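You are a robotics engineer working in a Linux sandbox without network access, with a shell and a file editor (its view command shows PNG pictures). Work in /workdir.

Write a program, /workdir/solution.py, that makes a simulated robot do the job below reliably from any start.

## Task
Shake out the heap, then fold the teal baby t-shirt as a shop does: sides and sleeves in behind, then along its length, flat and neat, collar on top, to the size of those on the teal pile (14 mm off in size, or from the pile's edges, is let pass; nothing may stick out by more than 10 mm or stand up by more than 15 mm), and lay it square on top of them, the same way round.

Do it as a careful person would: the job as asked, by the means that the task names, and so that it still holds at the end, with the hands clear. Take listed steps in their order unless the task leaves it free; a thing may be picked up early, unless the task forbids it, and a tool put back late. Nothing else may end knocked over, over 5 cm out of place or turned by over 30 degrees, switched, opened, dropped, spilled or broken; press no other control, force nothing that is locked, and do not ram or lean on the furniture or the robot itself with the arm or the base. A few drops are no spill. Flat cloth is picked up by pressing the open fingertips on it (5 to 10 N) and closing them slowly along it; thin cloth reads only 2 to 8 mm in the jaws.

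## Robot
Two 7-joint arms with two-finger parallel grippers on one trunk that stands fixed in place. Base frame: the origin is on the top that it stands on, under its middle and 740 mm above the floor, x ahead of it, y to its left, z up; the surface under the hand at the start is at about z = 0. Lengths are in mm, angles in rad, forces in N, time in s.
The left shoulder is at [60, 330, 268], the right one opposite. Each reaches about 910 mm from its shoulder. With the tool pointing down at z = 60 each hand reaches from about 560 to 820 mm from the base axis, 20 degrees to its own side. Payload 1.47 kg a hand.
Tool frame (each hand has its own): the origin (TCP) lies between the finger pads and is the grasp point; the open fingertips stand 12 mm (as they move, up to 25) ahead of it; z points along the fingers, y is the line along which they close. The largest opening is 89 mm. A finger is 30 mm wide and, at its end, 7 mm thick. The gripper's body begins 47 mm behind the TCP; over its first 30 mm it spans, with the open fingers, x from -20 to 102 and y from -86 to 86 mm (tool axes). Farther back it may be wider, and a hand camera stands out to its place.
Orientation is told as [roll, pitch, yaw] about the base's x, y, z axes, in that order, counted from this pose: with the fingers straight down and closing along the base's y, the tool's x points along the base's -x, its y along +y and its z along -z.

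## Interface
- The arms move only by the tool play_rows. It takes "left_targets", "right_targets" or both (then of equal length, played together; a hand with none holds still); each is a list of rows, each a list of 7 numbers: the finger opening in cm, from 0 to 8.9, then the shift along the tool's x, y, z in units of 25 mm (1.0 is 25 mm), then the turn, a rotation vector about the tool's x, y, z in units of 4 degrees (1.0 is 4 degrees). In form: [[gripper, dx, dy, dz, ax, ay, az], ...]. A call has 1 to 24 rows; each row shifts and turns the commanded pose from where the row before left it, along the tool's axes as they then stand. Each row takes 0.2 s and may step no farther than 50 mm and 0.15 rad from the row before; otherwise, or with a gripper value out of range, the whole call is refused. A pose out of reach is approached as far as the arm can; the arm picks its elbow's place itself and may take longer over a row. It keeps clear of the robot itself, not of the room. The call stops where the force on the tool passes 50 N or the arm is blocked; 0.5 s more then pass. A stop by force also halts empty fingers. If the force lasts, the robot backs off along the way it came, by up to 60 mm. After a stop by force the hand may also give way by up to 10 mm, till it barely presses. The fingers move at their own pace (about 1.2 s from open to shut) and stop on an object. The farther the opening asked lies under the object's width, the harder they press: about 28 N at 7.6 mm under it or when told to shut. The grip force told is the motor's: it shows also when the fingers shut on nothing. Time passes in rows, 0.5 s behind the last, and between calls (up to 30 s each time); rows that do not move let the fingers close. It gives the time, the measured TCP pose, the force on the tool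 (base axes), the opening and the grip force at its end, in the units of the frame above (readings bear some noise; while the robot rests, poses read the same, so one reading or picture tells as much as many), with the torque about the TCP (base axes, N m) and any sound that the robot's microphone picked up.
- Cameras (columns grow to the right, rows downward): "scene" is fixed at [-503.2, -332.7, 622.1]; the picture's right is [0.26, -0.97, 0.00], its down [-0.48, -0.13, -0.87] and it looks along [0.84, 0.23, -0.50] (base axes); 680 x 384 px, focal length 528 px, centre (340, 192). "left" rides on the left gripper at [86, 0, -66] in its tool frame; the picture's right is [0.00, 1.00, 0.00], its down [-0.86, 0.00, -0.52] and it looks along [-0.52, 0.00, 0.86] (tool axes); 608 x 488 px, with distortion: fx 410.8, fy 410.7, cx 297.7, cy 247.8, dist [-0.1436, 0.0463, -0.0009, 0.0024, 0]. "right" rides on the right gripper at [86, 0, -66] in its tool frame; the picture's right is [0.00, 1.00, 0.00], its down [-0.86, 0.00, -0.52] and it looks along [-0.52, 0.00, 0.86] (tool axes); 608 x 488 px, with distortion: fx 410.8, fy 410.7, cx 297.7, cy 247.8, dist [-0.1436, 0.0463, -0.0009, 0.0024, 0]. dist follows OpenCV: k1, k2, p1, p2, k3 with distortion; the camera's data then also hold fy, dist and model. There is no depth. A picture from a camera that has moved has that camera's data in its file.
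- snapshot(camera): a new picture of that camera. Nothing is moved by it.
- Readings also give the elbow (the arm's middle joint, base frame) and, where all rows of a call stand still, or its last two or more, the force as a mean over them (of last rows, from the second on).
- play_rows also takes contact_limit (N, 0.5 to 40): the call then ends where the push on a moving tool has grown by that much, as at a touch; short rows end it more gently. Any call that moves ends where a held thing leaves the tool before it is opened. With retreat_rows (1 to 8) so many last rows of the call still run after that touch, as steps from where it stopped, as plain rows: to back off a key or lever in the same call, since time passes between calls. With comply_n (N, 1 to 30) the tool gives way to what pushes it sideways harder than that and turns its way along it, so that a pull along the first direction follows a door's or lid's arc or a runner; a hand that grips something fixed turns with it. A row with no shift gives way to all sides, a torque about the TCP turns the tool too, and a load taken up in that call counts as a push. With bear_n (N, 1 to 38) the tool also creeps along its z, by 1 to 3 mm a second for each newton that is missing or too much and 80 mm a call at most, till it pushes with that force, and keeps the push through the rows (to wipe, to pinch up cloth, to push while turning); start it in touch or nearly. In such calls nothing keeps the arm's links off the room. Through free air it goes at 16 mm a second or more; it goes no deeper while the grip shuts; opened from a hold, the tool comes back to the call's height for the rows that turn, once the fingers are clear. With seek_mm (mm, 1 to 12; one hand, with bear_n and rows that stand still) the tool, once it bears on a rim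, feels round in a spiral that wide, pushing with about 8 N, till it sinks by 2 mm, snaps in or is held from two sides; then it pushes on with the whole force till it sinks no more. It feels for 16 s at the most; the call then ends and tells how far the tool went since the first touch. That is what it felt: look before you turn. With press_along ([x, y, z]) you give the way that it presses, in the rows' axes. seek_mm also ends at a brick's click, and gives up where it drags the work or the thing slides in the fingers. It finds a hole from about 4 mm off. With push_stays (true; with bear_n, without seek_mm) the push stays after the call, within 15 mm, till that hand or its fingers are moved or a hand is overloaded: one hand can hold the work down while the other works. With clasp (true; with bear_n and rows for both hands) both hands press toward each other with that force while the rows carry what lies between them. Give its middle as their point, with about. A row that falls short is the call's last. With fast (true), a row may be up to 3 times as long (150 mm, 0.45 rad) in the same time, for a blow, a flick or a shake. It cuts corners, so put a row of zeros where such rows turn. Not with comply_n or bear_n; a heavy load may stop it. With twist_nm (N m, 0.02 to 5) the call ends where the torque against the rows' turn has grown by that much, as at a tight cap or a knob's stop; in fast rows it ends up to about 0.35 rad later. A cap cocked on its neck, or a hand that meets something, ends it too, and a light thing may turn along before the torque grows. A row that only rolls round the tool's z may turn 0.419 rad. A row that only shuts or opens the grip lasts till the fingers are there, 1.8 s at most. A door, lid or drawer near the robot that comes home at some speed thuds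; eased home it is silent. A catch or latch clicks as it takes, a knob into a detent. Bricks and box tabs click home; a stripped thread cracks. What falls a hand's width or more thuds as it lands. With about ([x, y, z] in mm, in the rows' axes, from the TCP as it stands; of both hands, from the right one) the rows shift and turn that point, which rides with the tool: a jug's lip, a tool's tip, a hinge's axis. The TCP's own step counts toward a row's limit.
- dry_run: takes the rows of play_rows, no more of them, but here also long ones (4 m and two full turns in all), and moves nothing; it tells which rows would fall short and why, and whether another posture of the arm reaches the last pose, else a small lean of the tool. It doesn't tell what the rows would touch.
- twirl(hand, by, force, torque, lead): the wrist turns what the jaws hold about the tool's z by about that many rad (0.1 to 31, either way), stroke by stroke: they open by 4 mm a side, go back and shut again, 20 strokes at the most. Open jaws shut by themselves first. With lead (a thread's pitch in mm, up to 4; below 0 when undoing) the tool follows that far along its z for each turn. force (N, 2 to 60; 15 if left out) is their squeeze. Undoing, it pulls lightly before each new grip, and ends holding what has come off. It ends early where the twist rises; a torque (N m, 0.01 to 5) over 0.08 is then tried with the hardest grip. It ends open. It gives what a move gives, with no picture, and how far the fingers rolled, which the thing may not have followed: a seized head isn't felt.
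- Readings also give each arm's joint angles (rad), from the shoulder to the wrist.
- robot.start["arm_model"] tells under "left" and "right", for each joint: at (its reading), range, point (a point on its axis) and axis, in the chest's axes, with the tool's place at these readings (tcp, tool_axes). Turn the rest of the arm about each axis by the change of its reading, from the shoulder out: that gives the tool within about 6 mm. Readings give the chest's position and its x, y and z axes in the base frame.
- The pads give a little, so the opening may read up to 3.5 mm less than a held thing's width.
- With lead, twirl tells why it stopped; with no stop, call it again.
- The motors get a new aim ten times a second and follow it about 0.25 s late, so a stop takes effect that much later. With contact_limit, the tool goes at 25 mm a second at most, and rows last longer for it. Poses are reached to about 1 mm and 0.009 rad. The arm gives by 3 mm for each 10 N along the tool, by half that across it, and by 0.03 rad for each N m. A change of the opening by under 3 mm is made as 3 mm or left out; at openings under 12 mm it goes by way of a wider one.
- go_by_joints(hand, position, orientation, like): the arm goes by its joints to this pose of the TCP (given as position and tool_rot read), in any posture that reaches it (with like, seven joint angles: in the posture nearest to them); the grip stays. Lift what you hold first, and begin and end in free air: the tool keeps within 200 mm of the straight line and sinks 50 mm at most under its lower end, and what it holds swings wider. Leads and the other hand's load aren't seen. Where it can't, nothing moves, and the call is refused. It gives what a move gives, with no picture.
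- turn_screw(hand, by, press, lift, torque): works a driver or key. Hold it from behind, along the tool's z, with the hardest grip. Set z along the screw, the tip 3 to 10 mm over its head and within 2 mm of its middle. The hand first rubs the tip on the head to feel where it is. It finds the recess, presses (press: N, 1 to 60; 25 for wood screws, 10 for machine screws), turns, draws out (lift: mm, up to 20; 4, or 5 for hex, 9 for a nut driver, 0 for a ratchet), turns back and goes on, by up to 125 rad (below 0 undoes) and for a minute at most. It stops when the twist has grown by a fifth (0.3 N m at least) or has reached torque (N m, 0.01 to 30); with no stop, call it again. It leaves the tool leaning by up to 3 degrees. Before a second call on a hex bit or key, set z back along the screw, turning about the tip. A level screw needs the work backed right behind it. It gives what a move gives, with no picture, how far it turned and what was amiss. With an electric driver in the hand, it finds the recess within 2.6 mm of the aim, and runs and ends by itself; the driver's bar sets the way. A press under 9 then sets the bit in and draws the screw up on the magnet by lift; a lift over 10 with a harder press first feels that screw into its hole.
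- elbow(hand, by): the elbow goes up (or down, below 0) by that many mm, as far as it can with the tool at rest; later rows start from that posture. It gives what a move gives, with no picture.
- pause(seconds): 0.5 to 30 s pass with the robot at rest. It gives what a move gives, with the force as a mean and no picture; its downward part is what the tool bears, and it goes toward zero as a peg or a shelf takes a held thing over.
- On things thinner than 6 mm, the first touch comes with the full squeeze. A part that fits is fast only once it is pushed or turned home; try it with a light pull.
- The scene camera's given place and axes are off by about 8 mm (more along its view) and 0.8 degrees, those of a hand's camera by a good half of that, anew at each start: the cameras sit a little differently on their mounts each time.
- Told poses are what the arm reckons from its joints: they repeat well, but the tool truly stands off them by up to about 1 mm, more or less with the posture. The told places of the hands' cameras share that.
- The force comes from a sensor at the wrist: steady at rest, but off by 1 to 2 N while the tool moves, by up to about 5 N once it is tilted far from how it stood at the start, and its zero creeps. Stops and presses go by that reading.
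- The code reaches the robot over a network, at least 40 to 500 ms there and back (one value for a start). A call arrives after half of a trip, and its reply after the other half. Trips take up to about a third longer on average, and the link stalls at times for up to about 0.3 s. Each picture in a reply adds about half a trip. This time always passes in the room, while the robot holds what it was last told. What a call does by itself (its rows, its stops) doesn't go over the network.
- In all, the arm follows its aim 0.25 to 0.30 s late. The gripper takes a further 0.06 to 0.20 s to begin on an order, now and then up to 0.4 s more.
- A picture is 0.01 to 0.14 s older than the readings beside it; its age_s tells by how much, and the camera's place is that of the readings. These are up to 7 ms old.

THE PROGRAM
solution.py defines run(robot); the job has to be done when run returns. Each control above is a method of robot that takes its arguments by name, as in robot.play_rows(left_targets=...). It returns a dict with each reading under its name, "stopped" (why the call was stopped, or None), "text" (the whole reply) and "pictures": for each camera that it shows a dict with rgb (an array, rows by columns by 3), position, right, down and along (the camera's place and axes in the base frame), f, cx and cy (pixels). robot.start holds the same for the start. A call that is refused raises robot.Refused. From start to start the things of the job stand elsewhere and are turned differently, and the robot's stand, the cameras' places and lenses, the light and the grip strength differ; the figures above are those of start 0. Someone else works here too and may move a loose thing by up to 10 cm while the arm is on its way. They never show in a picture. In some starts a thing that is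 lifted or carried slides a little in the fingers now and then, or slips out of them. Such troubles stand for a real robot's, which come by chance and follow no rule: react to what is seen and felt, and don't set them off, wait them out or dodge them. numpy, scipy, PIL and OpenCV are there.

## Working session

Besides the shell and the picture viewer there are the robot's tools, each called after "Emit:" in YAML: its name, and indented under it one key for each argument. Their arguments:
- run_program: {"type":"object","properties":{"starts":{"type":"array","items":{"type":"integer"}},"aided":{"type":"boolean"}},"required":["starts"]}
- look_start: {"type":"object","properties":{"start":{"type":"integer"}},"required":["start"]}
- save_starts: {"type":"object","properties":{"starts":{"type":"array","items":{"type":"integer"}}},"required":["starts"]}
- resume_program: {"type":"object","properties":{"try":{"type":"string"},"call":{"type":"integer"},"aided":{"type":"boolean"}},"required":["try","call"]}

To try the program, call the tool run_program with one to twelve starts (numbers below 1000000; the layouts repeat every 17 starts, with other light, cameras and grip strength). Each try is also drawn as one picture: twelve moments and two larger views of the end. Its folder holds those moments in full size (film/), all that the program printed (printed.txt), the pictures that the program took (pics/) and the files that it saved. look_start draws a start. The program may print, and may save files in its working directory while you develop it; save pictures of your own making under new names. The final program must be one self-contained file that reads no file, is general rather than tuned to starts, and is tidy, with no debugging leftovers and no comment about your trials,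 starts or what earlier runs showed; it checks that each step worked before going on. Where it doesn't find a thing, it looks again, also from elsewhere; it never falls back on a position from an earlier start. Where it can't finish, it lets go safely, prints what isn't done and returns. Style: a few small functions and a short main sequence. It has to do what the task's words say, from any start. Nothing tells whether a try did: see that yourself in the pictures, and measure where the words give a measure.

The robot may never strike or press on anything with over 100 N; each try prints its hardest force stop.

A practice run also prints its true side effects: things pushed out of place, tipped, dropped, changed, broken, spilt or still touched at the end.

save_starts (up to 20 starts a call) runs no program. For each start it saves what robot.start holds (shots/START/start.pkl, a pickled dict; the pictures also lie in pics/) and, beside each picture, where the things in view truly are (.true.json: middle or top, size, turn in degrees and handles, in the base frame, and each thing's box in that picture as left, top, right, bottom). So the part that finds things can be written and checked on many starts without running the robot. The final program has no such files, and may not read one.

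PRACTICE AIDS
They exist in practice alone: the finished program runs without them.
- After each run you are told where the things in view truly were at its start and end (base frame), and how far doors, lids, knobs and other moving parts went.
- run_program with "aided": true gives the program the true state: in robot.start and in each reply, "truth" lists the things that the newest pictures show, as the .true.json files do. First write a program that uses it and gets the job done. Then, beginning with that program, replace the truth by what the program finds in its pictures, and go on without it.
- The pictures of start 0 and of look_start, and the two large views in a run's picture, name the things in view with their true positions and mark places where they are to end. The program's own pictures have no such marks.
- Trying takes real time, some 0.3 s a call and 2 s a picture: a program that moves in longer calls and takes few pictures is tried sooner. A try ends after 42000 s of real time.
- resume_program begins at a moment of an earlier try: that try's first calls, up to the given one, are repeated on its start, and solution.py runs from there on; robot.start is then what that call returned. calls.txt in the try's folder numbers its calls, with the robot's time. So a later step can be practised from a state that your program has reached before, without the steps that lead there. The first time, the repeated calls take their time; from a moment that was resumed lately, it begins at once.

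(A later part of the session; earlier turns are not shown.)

```bash
cd /workdir && ls dev && wc -l dev/p*.py dev/m12.py dev/dbg.py solution.py
```

```text
build.sh
collar.py
crop.py
data.py
dbg.py
drag.py
e1.py
e10.py
e11.py
e12.py
e2.py
e3.py
e4.py
e5.py
e6.py
e7.py
e8.py
e9.py
ed.py
lib0.py
m1.py
m10.py
m11.py
m12.py
m2.py
m3.py
m4.py
m5.py
m6.py
m7.py
m8.py
m9.py
mk.sh
mock.py
names.py
old
p1_motion.py
p2_vision.py
p3_cell.py
p4_unfold.py
p5_fold.py
p6_stack.py
seq.sh
sheet.py
sheet.sh
showpk.py
smoke.sh
t_arm.py
t_body.py
t_cal.py
t_col.py
t_cuff.py
t_flap.py
t_flat.py
t_flop.py
t_h.py
t_heap.py
t_heap2.py
t_hem.py
t_hem0.py
t_hem2.py
t_neck.py
t_odd.py
t_odd2.py
t_odd3.py
t_p4.py
t_pile.py
t_plan.py
t_pol.py
t_print.py
t_rel.py
t_rel2.py
t_room.py
t_survey.py
t_yel.py
tile.py
x0.py
x1.py
x2.py
x3.py
x4.py
   236 dev/p1_motion.py
   288 dev/p2_vision.py
   204 dev/p3_cell.py
   156 dev/p4_unfold.py
   142 dev/p5_fold.py
   120 dev/p6_stack.py
    35 dev/m12.py
   131 dev/dbg.py
  1312 solution.py
  2624 total
```

```bash
cd /workdir && cat dev/p1_motion.py dev/p2_vision.py
```

```text
from itertools import permutations, product

import cv2
import numpy as np
from scipy.ndimage import distance_transform_edt, gaussian_filter1d, map_coordinates, maximum_filter1d
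from scipy.optimize import least_squares
from scipy.spatial.transform import Rotation

# Lengths are in mm and angles in degrees. A hand's pose is [x, y, z, yaw, lean x, lean y, opening]: the point
# between its fingertips, the heading that its camera looks toward, and the way that its wrist leans.
HANDS = ("left", "right")
SIDE = {"left": 1, "right": -1}
BASE = {"left": np.array([60.0, 330.0]), "right": np.array([60.0, -330.0])}
CAMERA = np.array([86.0, 0.0, -66.0])
OPEN = 89.0
PARKS = {hand: np.array([260, 460 * SIDE[hand], 328, 180, 0, 0, OPEN]) for hand in HANDS}
# Spheres (x, y, z, radius) that cover a hand, in its tool frame; the last two move out with the fingers.
HAND_SHAPE = np.array([[0, 0, 0, 20], [0, 0, -75, 55], [88, 0, -68, 28], [-15, 0, -125, 48], [0, 0, -180, 45],
                       [0, 20, -62, 24], [0, -20, -62, 24]])
# The robot's mast and arm bases as upright cylinders (x, y, radius, height).
POSTS = np.array([[0, 0, 25, 600], [0, 0, 50, 70], [48, 0, 32, 105], [60, 330, 60, 330], [60, -330, 60, 330]])

# The flat shirt's outline as (distance from the hem, distance from the middle line).
HALF_PATTERN = np.array([[0, 126], [188, 129], [182, 168], [245, 205], [298, 114], [320, 65], [336, 45]])
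PATTERN = np.vstack([HALF_PATTERN, [[324, 0]], HALF_PATTERN[::-1] * [1, -1]]).astype(float)
HEM, LENGTH, PRINT_TO_COLLAR = 252.0, 336.0, 139.0


class Setback(Exception):
    """A step did not work as planned."""


# ---------------------------------------------------------------- geometry

def norm(v):
    return np.linalg.norm(v, axis=-1)


def unit(v):
    return np.asarray(v, float) / max(norm(v), 1e-9)


def heading(v):
    return np.degrees(np.arctan2(v[1], v[0]))


def direction(angle):
    return np.array([np.cos(np.radians(angle)), np.sin(np.radians(angle))])


def across(v):
    return np.array([-v[1], v[0]])


def wrap(angle, period=360):
    return (angle + period / 2) % period - period / 2


def pose(at, z, yaw, opening=0.0, lean=(0, 0)):
    return np.array([at[0], at[1], z, yaw, *lean, opening], float)


def moved(p, by=(0, 0), dz=0.0, opening=None):
    return np.r_[p[:3] + [*by, dz], p[3:6], p[6] if opening is None else opening]


def turning(*angles):
    return cv2.Rodrigues(np.radians(angles))[0]


def attitude(p):
    return turning(-p[5], p[4], 0) @ turning(0, 0, p[3])


def tool_axes(p):
    return attitude(p) * [-1, 1, -1]


def on_tool(p, points=(0, 0, 0)):
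    """Where points of the tool frame are at a pose. The fingertips stand farther ahead as they close."""
    tips = np.sqrt(52.3 ** 2 - (p[6] / 2 - 10) ** 2) - 26.9
    return p[:3] + np.subtract(points, [0, 0, tips]) @ tool_axes(p).T


def spheres(p):
    return on_tool(p, HAND_SHAPE[:, :3] * [1, 1 + p[6] / 40, 1])


def easy_yaw(hand, at):
    """The yaw at which the wrist is in the middle of its range."""
    return 180 + heading(np.asarray(at)[:2] - BASE[hand])


def wrist_yaw(hand, at, yaw):
    return easy_yaw(hand, at) + wrap(yaw - easy_yaw(hand, at))


def view_pose(at, height, yaw, tilt=20.0):
    """The pose that puts the hand's camera at this height over a point."""
    p = pose(at, height, yaw, OPEN, tilt * direction(yaw))
    p[:3] += p[:3] - on_tool(p, CAMERA)
    return p


def arc(hand, start, goal, count):
    """Poses on the way from one to another that bends round the arm's base."""
    ends = np.array([start[:2], goal[:2]]) - BASE[hand]
    way = np.linspace(start, goal, count + 1)
    way[:, :2] = BASE[hand] + (np.linspace(*norm(ends), count + 1) * direction(np.linspace(*heading(ends.T), count + 1))).T
    return way[1:]


def arm_joints(hand, p):
    """Where the shoulder, the elbow and the wrist are at a pose."""
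    shoulder = np.array([*BASE[hand], 268])
    way = on_tool(p, [0, 0, -247]) - shoulder
    outward = unit(way * [1, 1, 0])
    way -= 76 * outward
    rise = np.arctan2(way[2], way @ outward) + np.arccos(np.clip((298 ** 2 + way @ way - 351 ** 2) / (596 * norm(way)), -1, 1))
    return shoulder, shoulder + 298 * (np.cos(rise) * outward + [0, 0, np.sin(rise)]), shoulder + way


def reach_margin(hand, p):
    """By how many mm, or degrees of the wrist, a pose lies inside the arm's range."""
    shoulder, elbow, wrist = arm_joints(hand, p)
    span = norm(wrist - shoulder)
    mast = min(norm(np.linspace(BASE[hand], p[:2], 25)).min() - 75, norm(elbow[:2]) - 85)
    other = (norm(spheres(p)[:, :2] - BASE[hand] * [1, -1]) - HAND_SHAPE[:, 3]).min() - 125
    return min(span - 135, 640 - span, mast, other, 2 * (171 - abs(p[3] - easy_yaw(hand, p))))


def within_reach(hand, p):
    """The pose, leaned with its fingertips level if it lies too near the arm's base."""
    if reach_margin(hand, p) > 8:
        return p
    leaned = [p + [0, 0, 0.17 * abs(tilt), 0, *(tilt * direction(p[3])), 0] for tilt in (0, 4, -4, 8, -8)]
    return max(leaned, key=lambda q: min(reach_margin(hand, q), 8))


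def post_margin(p, posts=POSTS):
    centres = spheres(p)[:, None]
    beside = norm(centres[..., :2] - posts[:, :2]) - posts[:, 2]
    above = np.maximum(centres[..., 2] - posts[:, 3], 0)
    return (np.hypot(np.maximum(beside, 0), above) - HAND_SHAPE[:, 3:]).min()


def arm_margin(p, hand, other):
    """The gap between a hand and the upper arm and forearm of the other hand."""
    shoulder, elbow, wrist = arm_joints(hand, other)
    links = np.vstack([np.linspace(shoulder, elbow, 8), np.linspace(elbow, wrist, 10)])
    return (norm(spheres(p)[:, None] - links) - HAND_SHAPE[:, 3:] - np.repeat([130, 85], [8, 10])).min()


def pair_margin(left, right):
    """The gap between the two hands, between each and the other arm, or between the two arms seen from above."""
    hands = norm(spheres(left)[:, None] - spheres(right)) - HAND_SHAPE[:, 3] - HAND_SHAPE[:, 3:]
    arms = [np.linspace(BASE[hand], p[:2], 25) for hand, p in zip(HANDS, (left, right))]
    return min(hands.min(), norm(arms[0][:, None] - arms[1]).min() - 90, arm_margin(left, "right", right), arm_margin(right, "left", left))


# ---------------------------------------------------------------- motion

class Arms:
    """Moves both hands through waypoints and keeps track of their commanded poses."""

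    def __init__(self, robot):
        self.robot, self.reading, self.at = robot, robot.start, {}
        for hand in HANDS:
            where, opening = self.reading[hand + "_position"], self.opening(hand)
            self.at[hand] = pose(where, 0, easy_yaw(hand, where), opening * (opening > 15))
            self.sync(hand)

    def opening(self, hand):
        return self.reading[hand + "_gripper_width"]

    def sync(self, hand):
        """Take the measured pose as the commanded one."""
        at, turn = self.at[hand], Rotation.from_euler("xyz", self.reading[hand + "_tool_rot"]).as_matrix()
        at[4:6] = unit(turn[:2, 2]) * np.degrees(np.arcsin(norm(turn[:2, 2])))
        at[3] += heading(attitude(at).T @ turn[:, 0])
        at[:3] += self.reading[hand + "_position"] - on_tool(at)

    def rows(self, hand, poses):
        rows = []
        for p in poses:
            axes = tool_axes(self.at[hand])
            shift = (on_tool(p) - on_tool(self.at[hand])) @ axes / 25
            turn = Rotation.from_matrix(axes.T @ tool_axes(p)).as_rotvec(degrees=True) / 4
            rows.append([float(v) for v in (np.clip(p[6] / 10, 0, 8.9), *shift, *turn)])
            self.at[hand] = p.copy()
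        return rows

    def move(self, paths, step=45.0, **options):
        """Play the hands' waypoints together, in rows of at most `step` mm."""
        paths = {h: [self.at[h], *np.atleast_2d(np.array(p, float))] for h, p in paths.items()}
        count = max(len(p) for p in paths.values())
        paths = {h: np.array(p + [p[-1]] * (count - len(p))) for h, p in paths.items()}
        turn = 20.0 if step > 49 else 7.0
        times = []
        for i in range(count - 1):
            shift = max(norm(on_tool(p[i + 1]) - on_tool(p[i])) for p in paths.values())
            angle = max(norm(p[i + 1, 3:6] - p[i, 3:6]) for p in paths.values())
            n = max(1, int(np.ceil(max(shift / step, angle / turn))))
            times += list(i + np.arange(1, n + 1) / n)
        if step > 49:
            options["fast"] = True
        for first in range(0, len(times), 24):
            rows = {h + "_targets": self.rows(h, np.array([np.interp(times[first:first + 24], range(count), c)
                                                           for c in p.T]).T) for h, p in paths.items()}
            self.reading = self.robot.play_rows(**rows, **options)
            if not self.arrived(paths, "contact_limit" in options):
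                break

    def arrived(self, hands, may_touch):
        stopped = self.reading["stopped"]
        for hand in hands:
            miss = norm(self.reading[hand + "_position"] - on_tool(self.at[hand]))
            if stopped or miss > 4 + 0.4 * norm(self.reading[hand + "_ft_force"]):
                self.sync(hand)
                if not stopped and miss > 15:
                    stopped = f"the {hand} hand fell short by {miss:.0f} mm"
        if stopped and not (may_touch and "as was asked" in stopped):
            raise Setback(stopped)
        return not stopped

    def swing(self, hand, goal):
        """Go by the joints, so that the elbow ends above the line from the arm's base to its hand."""
        goal, easy = moved(goal, opening=self.at[hand][6]), easy_yaw(hand, goal)
        like = np.radians([SIDE[hand] * (180 - easy), 0, 0, 115, 0, 80, SIDE[hand] * (goal[3] - easy)])
        try:
            self.reading = self.robot.go_by_joints(hand=hand, position=on_tool(goal).tolist(), like=like.tolist(),
                                                   orientation=Rotation.from_matrix(attitude(goal)).as_euler("xyz").tolist())
        except self.robot.Refused:
            return self.move({hand: arc(hand, self.at[hand], goal, 12)})
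        self.at[hand] = goal
        self.arrived([hand], False)


# ---------------------------------------------------------------- seeing

def project(picture, points):
    """Pixel places of points in the base frame."""
    rays = (points - picture["position"]) @ camera_axes(picture)
    x, y = rays[..., 0] / rays[..., 2], rays[..., 1] / rays[..., 2]
    k1, k2, p1, p2, _ = picture["dist"]
    r2 = x * x + y * y
    scale = np.where((rays[..., 2] > 1) & (r2 < 1.5), 1 + k1 * r2 + k2 * r2 * r2, 1e3)
    u = picture["cx"] + picture["f"] * (x * scale + 2 * p1 * x * y + p2 * (r2 + 2 * x * x))
    v = picture["cy"] + picture["fy"] * (y * scale + 2 * p2 * x * y + p1 * (r2 + 2 * y * y))
    return u.astype(np.float32), v.astype(np.float32)


def camera_axes(picture):
    return np.array([picture[name] for name in ("right", "down", "along")]).T


def remounted(picture, error):
    """The picture with its camera shifted and turned by `error`, given in the camera's axes."""
    axes = camera_axes(picture)
    right, down, along = (axes @ Rotation.from_rotvec(error[3:], degrees=True).as_matrix()).T
    return dict(picture, position=picture["position"] + axes @ error[:3], right=right, down=down, along=along)


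class TopView:
    """A picture redrawn on the level z, one pixel to the mm: pixel = (x, y) - origin."""

    def __init__(self, picture, centre, z=2.0, half=(330, 330)):
        self.picture, self.origin, self.level = picture, np.round(centre[:2]) - half, z
        x, y = np.meshgrid(*(first + np.arange(2 * h) for first, h in zip(self.origin, half)))
        u, v = project(picture, np.dstack([x, y, np.full(x.shape, z)]))
        rgb = np.ascontiguousarray(picture["rgb"])
        self.rgb = cv2.remap(rgb, u, v, cv2.INTER_LINEAR)
        fingers = cv2.blur(rgb.max(2), (5, 5)) < 55
        fingers[:rgb.shape[0] * 2 // 3] = False
        clear = ~grow(opened(fingers, 5), 6)
        self.seen = grow(cv2.remap(clear.astype(np.uint8), u, v, cv2.INTER_NEAREST), -2)
        smooth = cv2.GaussianBlur(self.rgb.astype(np.float32), (0, 0), 1.2)
        self.light = smooth.mean(2)
        red, green, blue = np.moveaxis(smooth / (3 * self.light[..., None] + 15), 2, 0)
        self.yellowness = (red + green) / 2 - blue
        wood = self.seen & (self.yellowness > 0.07)
        self.greenness = green - red - (np.median((green - red)[wood]) if wood.any() else -0.07)
        self.tint = self.yellowness - (np.median(self.yellowness[wood]) if wood.any() else 0.12)
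        self.teal = self.seen & (self.greenness > 0.095)

    def grain(self, scale=6):
        """Local contrast, free of shading."""
        level = np.log(self.light + 10)
        return level - cv2.GaussianBlur(level, (0, 0), scale)

    def bare_table(self):
        rough = cv2.blur(np.abs(self.grain()), (13, 13)) > 0.05
        return opened(self.seen & (self.greenness < 0.04) & (self.yellowness > 0.04) & ~rough, 8)

    def raised(self, mask, z):
        """Where the lines of sight onto a mask pass through the level z."""
        *foot, height = self.picture["position"] - [*self.origin, 0]
        shrink = cv2.getRotationMatrix2D(tuple(foot), 0, 1 - z / height)
        return cv2.warpAffine(mask.astype(np.uint8), shrink, mask.shape[::-1]) > 0


def grow(mask, by):
    """Widen a mask by some mm, or shrink it if `by` is negative."""
    disc = cv2.getStructuringElement(cv2.MORPH_ELLIPSE, (2 * abs(by) + 1,) * 2)
    return (cv2.dilate if by > 0 else cv2.erode)(mask.astype(np.uint8), disc) > 0


def opened(mask, by):
    return grow(grow(mask, -by), by)


def outlines(mask, least=6000):
    found = cv2.findContours(mask.astype(np.uint8), cv2.RETR_EXTERNAL, cv2.CHAIN_APPROX_NONE)[0]
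    return sorted((c[:, 0] for c in found if cv2.contourArea(c) > least), key=cv2.contourArea, reverse=True)


def filled(polygon, shape):
    return cv2.fillPoly(np.zeros(shape, np.uint8), [np.round(polygon).astype(np.int32)], 1) > 0


def depth_map(mask):
    """How far each pixel lies outside a mask (negative: inside)."""
    return distance_transform_edt(~mask) - distance_transform_edt(mask)


def sample(image, places):
    x, y = np.moveaxis(np.round(places).astype(int), -1, 0)
    return image[np.clip(y, 0, image.shape[0] - 1), np.clip(x, 0, image.shape[1] - 1)]


def mount_error(pictures, centre):
    """Find how a hand's camera sits on its mount, so that the table agrees in all its pictures."""
    error = np.zeros(6)
    for _ in range(2):
        views = [TopView(remounted(p, error), centre, 0) for p in pictures]
        layers = [(v.grain(), grow(v.bare_table(), -26)) for v in views]
        pairs = [(a, b, matches(*layers[a], *layers[b])) for a in range(len(views)) for b in range(a)]
        pairs = [(views[a].picture, views[b].picture, m + np.tile(views[0].origin, 2)) for a, b, m in pairs if len(m)]

        def misfit(change):
            gaps = [landing(a, m[:, :2], change) - landing(b, m[:, 2:], change) for a, b, m in pairs]
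            return np.concatenate([g.ravel() for g in gaps] + [(error + change) / np.repeat([4, 0.5], 3)])

        error = error + least_squares(misfit, np.zeros(6), loss="cauchy").x
    return error


def matches(first, first_ok, second, second_ok, size=24, reach=22):
    """Places (x1, y1, x2, y2) at which the same patch of wood shows in two top views."""
    found, edge = [], size + reach
    for y, x in np.argwhere((first_ok & second_ok)[edge:-edge:20, edge:-edge:20]) * 20 + edge:
        score = cv2.matchTemplate(second[y - edge:y + edge, x - edge:x + edge],
                                  first[y - size:y + size, x - size:x + size], cv2.TM_CCOEFF_NORMED)
        _, best, _, (dx, dy) = cv2.minMaxLoc(score)
        if best > 0.45:
            found.append([x, y, x + dx - reach, y + dy - reach])
    return np.array(found, float)


def landing(picture, places, change):
    """Where the rays through these places on the table land once the camera is remounted."""
    moved = remounted(picture, change)
    rays = (np.c_[places, np.zeros(len(places))] - picture["position"]) @ camera_axes(picture) @ camera_axes(moved).T
    return (moved["position"] - rays * moved["position"][2] / rays[:, 2:])[:, :2]


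class Cloth:
    """The silhouette of one piece of teal cloth in a top view."""

    def __init__(self, view, contour):
        hull = filled(cv2.convexHull(contour)[:, 0], view.seen.shape)
        printed = opened(hull & view.seen & ~view.teal & (np.abs(view.tint) > 0.055), 2)
        contour = outlines(grow(grow(filled(contour, hull.shape) | printed, 2), -2), 0)[0]
        self.view, self.mask = view, filled(contour, hull.shape)
        self.whole = not (grow(self.mask, 3) & ~view.seen).any()
        self.area = self.mask.sum()
        self.points = np.argwhere(self.mask)[::7, ::-1] + view.origin
        self.centre = self.points.mean(0)
        self.yellow = np.argwhere(self.mask & (view.tint > 0.045))[:, ::-1] + view.origin
        self.face_up = len(self.yellow) > 150
        loop = contour[::1 if cv2.contourArea(contour, True) > 0 else -1] + view.origin
        run = np.cumsum(norm(loop - np.roll(loop, 1, 0)))
        self.outline = np.array([np.interp(np.arange(0, run[-1], 2.0), run, c) for c in loop.T]).T
        self.stitched = self.stitching() > 0.03

    def corners(self, arm=15):
        """Convex corners as (place on the outline, inward direction, turn), the sharpest first."""
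        before = self.outline - np.roll(self.outline, arm, 0)
        after = np.roll(self.outline, -arm, 0) - self.outline
        turn = wrap(heading(after.T) - heading(before.T))
        peak = (turn == maximum_filter1d(turn, 2 * arm - 5, mode="wrap")) & (turn > 35)
        order = sorted(np.flatnonzero(peak), key=lambda i: -turn[i])
        return [(i, unit(unit(after[i]) - unit(before[i])), turn[i]) for i in order]

    def stitching(self):
        """For each place on the outline, how clearly a stitched line runs a finger's width inside it."""
        smooth = gaussian_filter1d(self.outline, 5, axis=0, mode="wrap")
        ahead = np.roll(smooth, -5, 0) - np.roll(smooth, 5, 0)
        inward = (across(ahead.T) / norm(ahead)).T
        places = smooth[:, None] + inward[:, None] * np.arange(4, 29)[:, None] - self.view.origin
        shade = gaussian_filter1d(map_coordinates(self.view.grain(), places.T[::-1], order=1), 6, mode="wrap")
        return (np.minimum(shade[:-10], shade[10:]) - shade[5:-5]).max(0)

    def hem(self):
        """The axes at the middle of a straight, stitched edge of the hem's length, if there is one."""
        for (a, *_), (b, *_) in permutations(self.corners(), 2):
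            stitched, edge = np.roll(self.stitched, -a)[:(b - a) % len(self.outline)], self.outline[b] - self.outline[a]
            if HEM - 40 < norm(edge) <= 2 * len(stitched) < min(HEM + 25, 1.1 * norm(edge)) and stitched.mean() > 0.7:
                return Frame(self.outline[a] + edge / 2, across(edge))

    def farthest_tips(self, apart=0):
        """The two points that lie farthest from each other, among those that are at least `apart` in x."""
        gaps = self.outline[:, None] - self.outline
        return self.outline[list(divmod((norm(gaps) * (np.abs(gaps[..., 0]) >= apart)).argmax(), len(gaps)))]

    def nearest(self, places):
        """The points of the outline that lie nearest to some places."""
        return self.outline[norm(self.outline - np.array(places)[:, None]).argmin(1)]


class Relief:
    """The height of the surface round a point: the level at which two pictures, taken apart in y, agree."""

    def __init__(self, pictures, centre, floor):
        self.pictures, self.origin = pictures, np.round(centre) - 130
        levels, scores = floor + np.arange(-9, 63, 1.5), []
        for z in levels:
            views = [TopView(p, centre, z, (130, 130)) for p in pictures]
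            first, second = (np.gradient(view.grain(3), axis=0) * grow(view.seen, -8) for view in views)
            both, *own = (cv2.GaussianBlur(a, (0, 0), 4) for a in (first * second, first ** 2, second ** 2))
            scores.append(both / np.sqrt(own[0] * own[1] + 1e-12))
        self.height, self.sure = levels[np.argmax(scores, 0)], opened(np.max(scores, 0) > 0.6, 5)

    def within(self, frame, size):
        """The measured points (x, y, z) inside a rectangle."""
        points = np.c_[np.argwhere(self.sure)[:, ::-1] + self.origin, self.height[self.sure]]
        points = points[(np.abs(frame.local(points[:, :2])) < np.divide(size, 2)).all(1)]
        if len(points) < 500:
            raise Setback("the pile's height cannot be seen")
        return points


class Frame:
    """A shirt's own axes: `along` runs from the hem to the collar."""

    def __init__(self, origin, along):
        self.origin, self.along, self.side = np.array(origin, float), unit(along), across(unit(along))

    def place(self, local):
        return self.origin + np.array(local, float) @ [self.along, self.side]

    def local(self, place):
        return (place - self.origin) @ np.transpose([self.along, self.side])


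def fit_pattern(cloth, guess, length=LENGTH, folded=0):
    """Fit the shirt's outline up to some length, without its sleeves and a folded side, to a silhouette.
    Gives the axes at the middle of the hem, and how far the outline is off."""
    depth = depth_map(cloth.mask)
    rim = np.concatenate([np.linspace(a, b, int(norm(b - a) / 6), False)
                          for a, b in zip(PATTERN, np.roll(PATTERN, -1, 0))])
    rim = rim[(rim[:, 0] <= length) & (np.abs(rim[:, 1]) < 131) & (folded * rim[:, 1] < 55)]

    def gaps(fit):
        places = Frame(fit[:2], direction(fit[2])).place(rim) - cloth.view.origin
        return map_coordinates(depth, places.T[::-1], order=1, mode="nearest")

    fit = least_squares(gaps, [*guess.origin, heading(guess.along)], loss="soft_l1", f_scale=3).x
    return Frame(fit[:2], direction(fit[2])), np.percentile(np.abs(gaps(fit)), 92)


def fit_body(cloth):
    """Fit the part below the armpits, with the hem toward the robot."""
    return fit_pattern(cloth, Frame([np.percentile(cloth.points[:, 0], 2), cloth.centre[1]], [1, 0]), 170)


def box(cloth, along):
    """The axes at the middle of the rectangle that a folded shirt fills, and its length and width."""
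    angle = cv2.minAreaRect(cloth.outline.astype(np.float32))[2]
    frame = Frame(cloth.centre, direction(heading(along) + wrap(angle - heading(along), 90)))
    stations = np.linspace(-45, 45, 7)
    slope = np.polyfit(stations, [np.mean(edges(cloth, frame, at)) for at in stations], 1)[0]
    frame = Frame(cloth.centre, frame.along + slope * frame.side)
    local = frame.local(cloth.outline)
    low, high = np.median([edges(cloth, frame, at) for at in stations], axis=0)
    first, last = np.percentile(local[:, 0], [3, 99])
    return Frame(frame.place([(first + last) / 2, (low + high) / 2]), frame.along), np.array([last - first, high - low])


def edges(cloth, frame, at):
    """Where the cloth ends on either side, at this distance along the frame."""
    local = frame.local(cloth.outline)
    sides = local[np.abs(local[:, 0] - at) < 5, 1]
    if not len(sides):
        raise Setback("the shirt is not where it should be")
    return sides.min(), sides.max()


def print_direction(cloth):
    """From the bee's body to its wings, which is the way to the collar."""
    view = cloth.view
    wings = grow(cloth.mask, -8) & ~view.teal & (view.tint < -0.07) & (view.light > np.median(view.light[cloth.mask]))
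    wings = np.argwhere(opened(wings, 3))[:, ::-1] + view.origin
    if not cloth.face_up or len(wings) < 50:
        raise Setback("the print is not to be seen")
    return unit(wings.mean(0) - cloth.yellow.mean(0))


def patch(view, frame, along, side, layer=None):
    """The grain, or another layer, of a top view between two distances along a frame and to both its sides."""
    matrix = np.c_[frame.along, frame.side, frame.place([along[0], -side]) - view.origin]
    return cv2.warpAffine(view.grain() if layer is None else layer, matrix, (round(along[1] - along[0]), 2 * side),
                          flags=cv2.WARP_INVERSE_MAP | cv2.INTER_LINEAR)


def recognise(face, view, guess):
    """The axes of the patch `face` where it shows in a top view, and how well it matches."""
    best, found, half = 0, guess, len(face) // 2 + 110
    for turn in np.arange(-30, 31):
        frame = Frame(guess.origin, direction(heading(guess.along) + turn))
        _, score, _, at = cv2.minMaxLoc(cv2.matchTemplate(patch(view, frame, (-half, half), half), face, cv2.TM_CCOEFF_NORMED))
        if score > best:
            best, found = score, Frame(frame.place(np.subtract(at, 110)), frame.along)
    return found, best
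```

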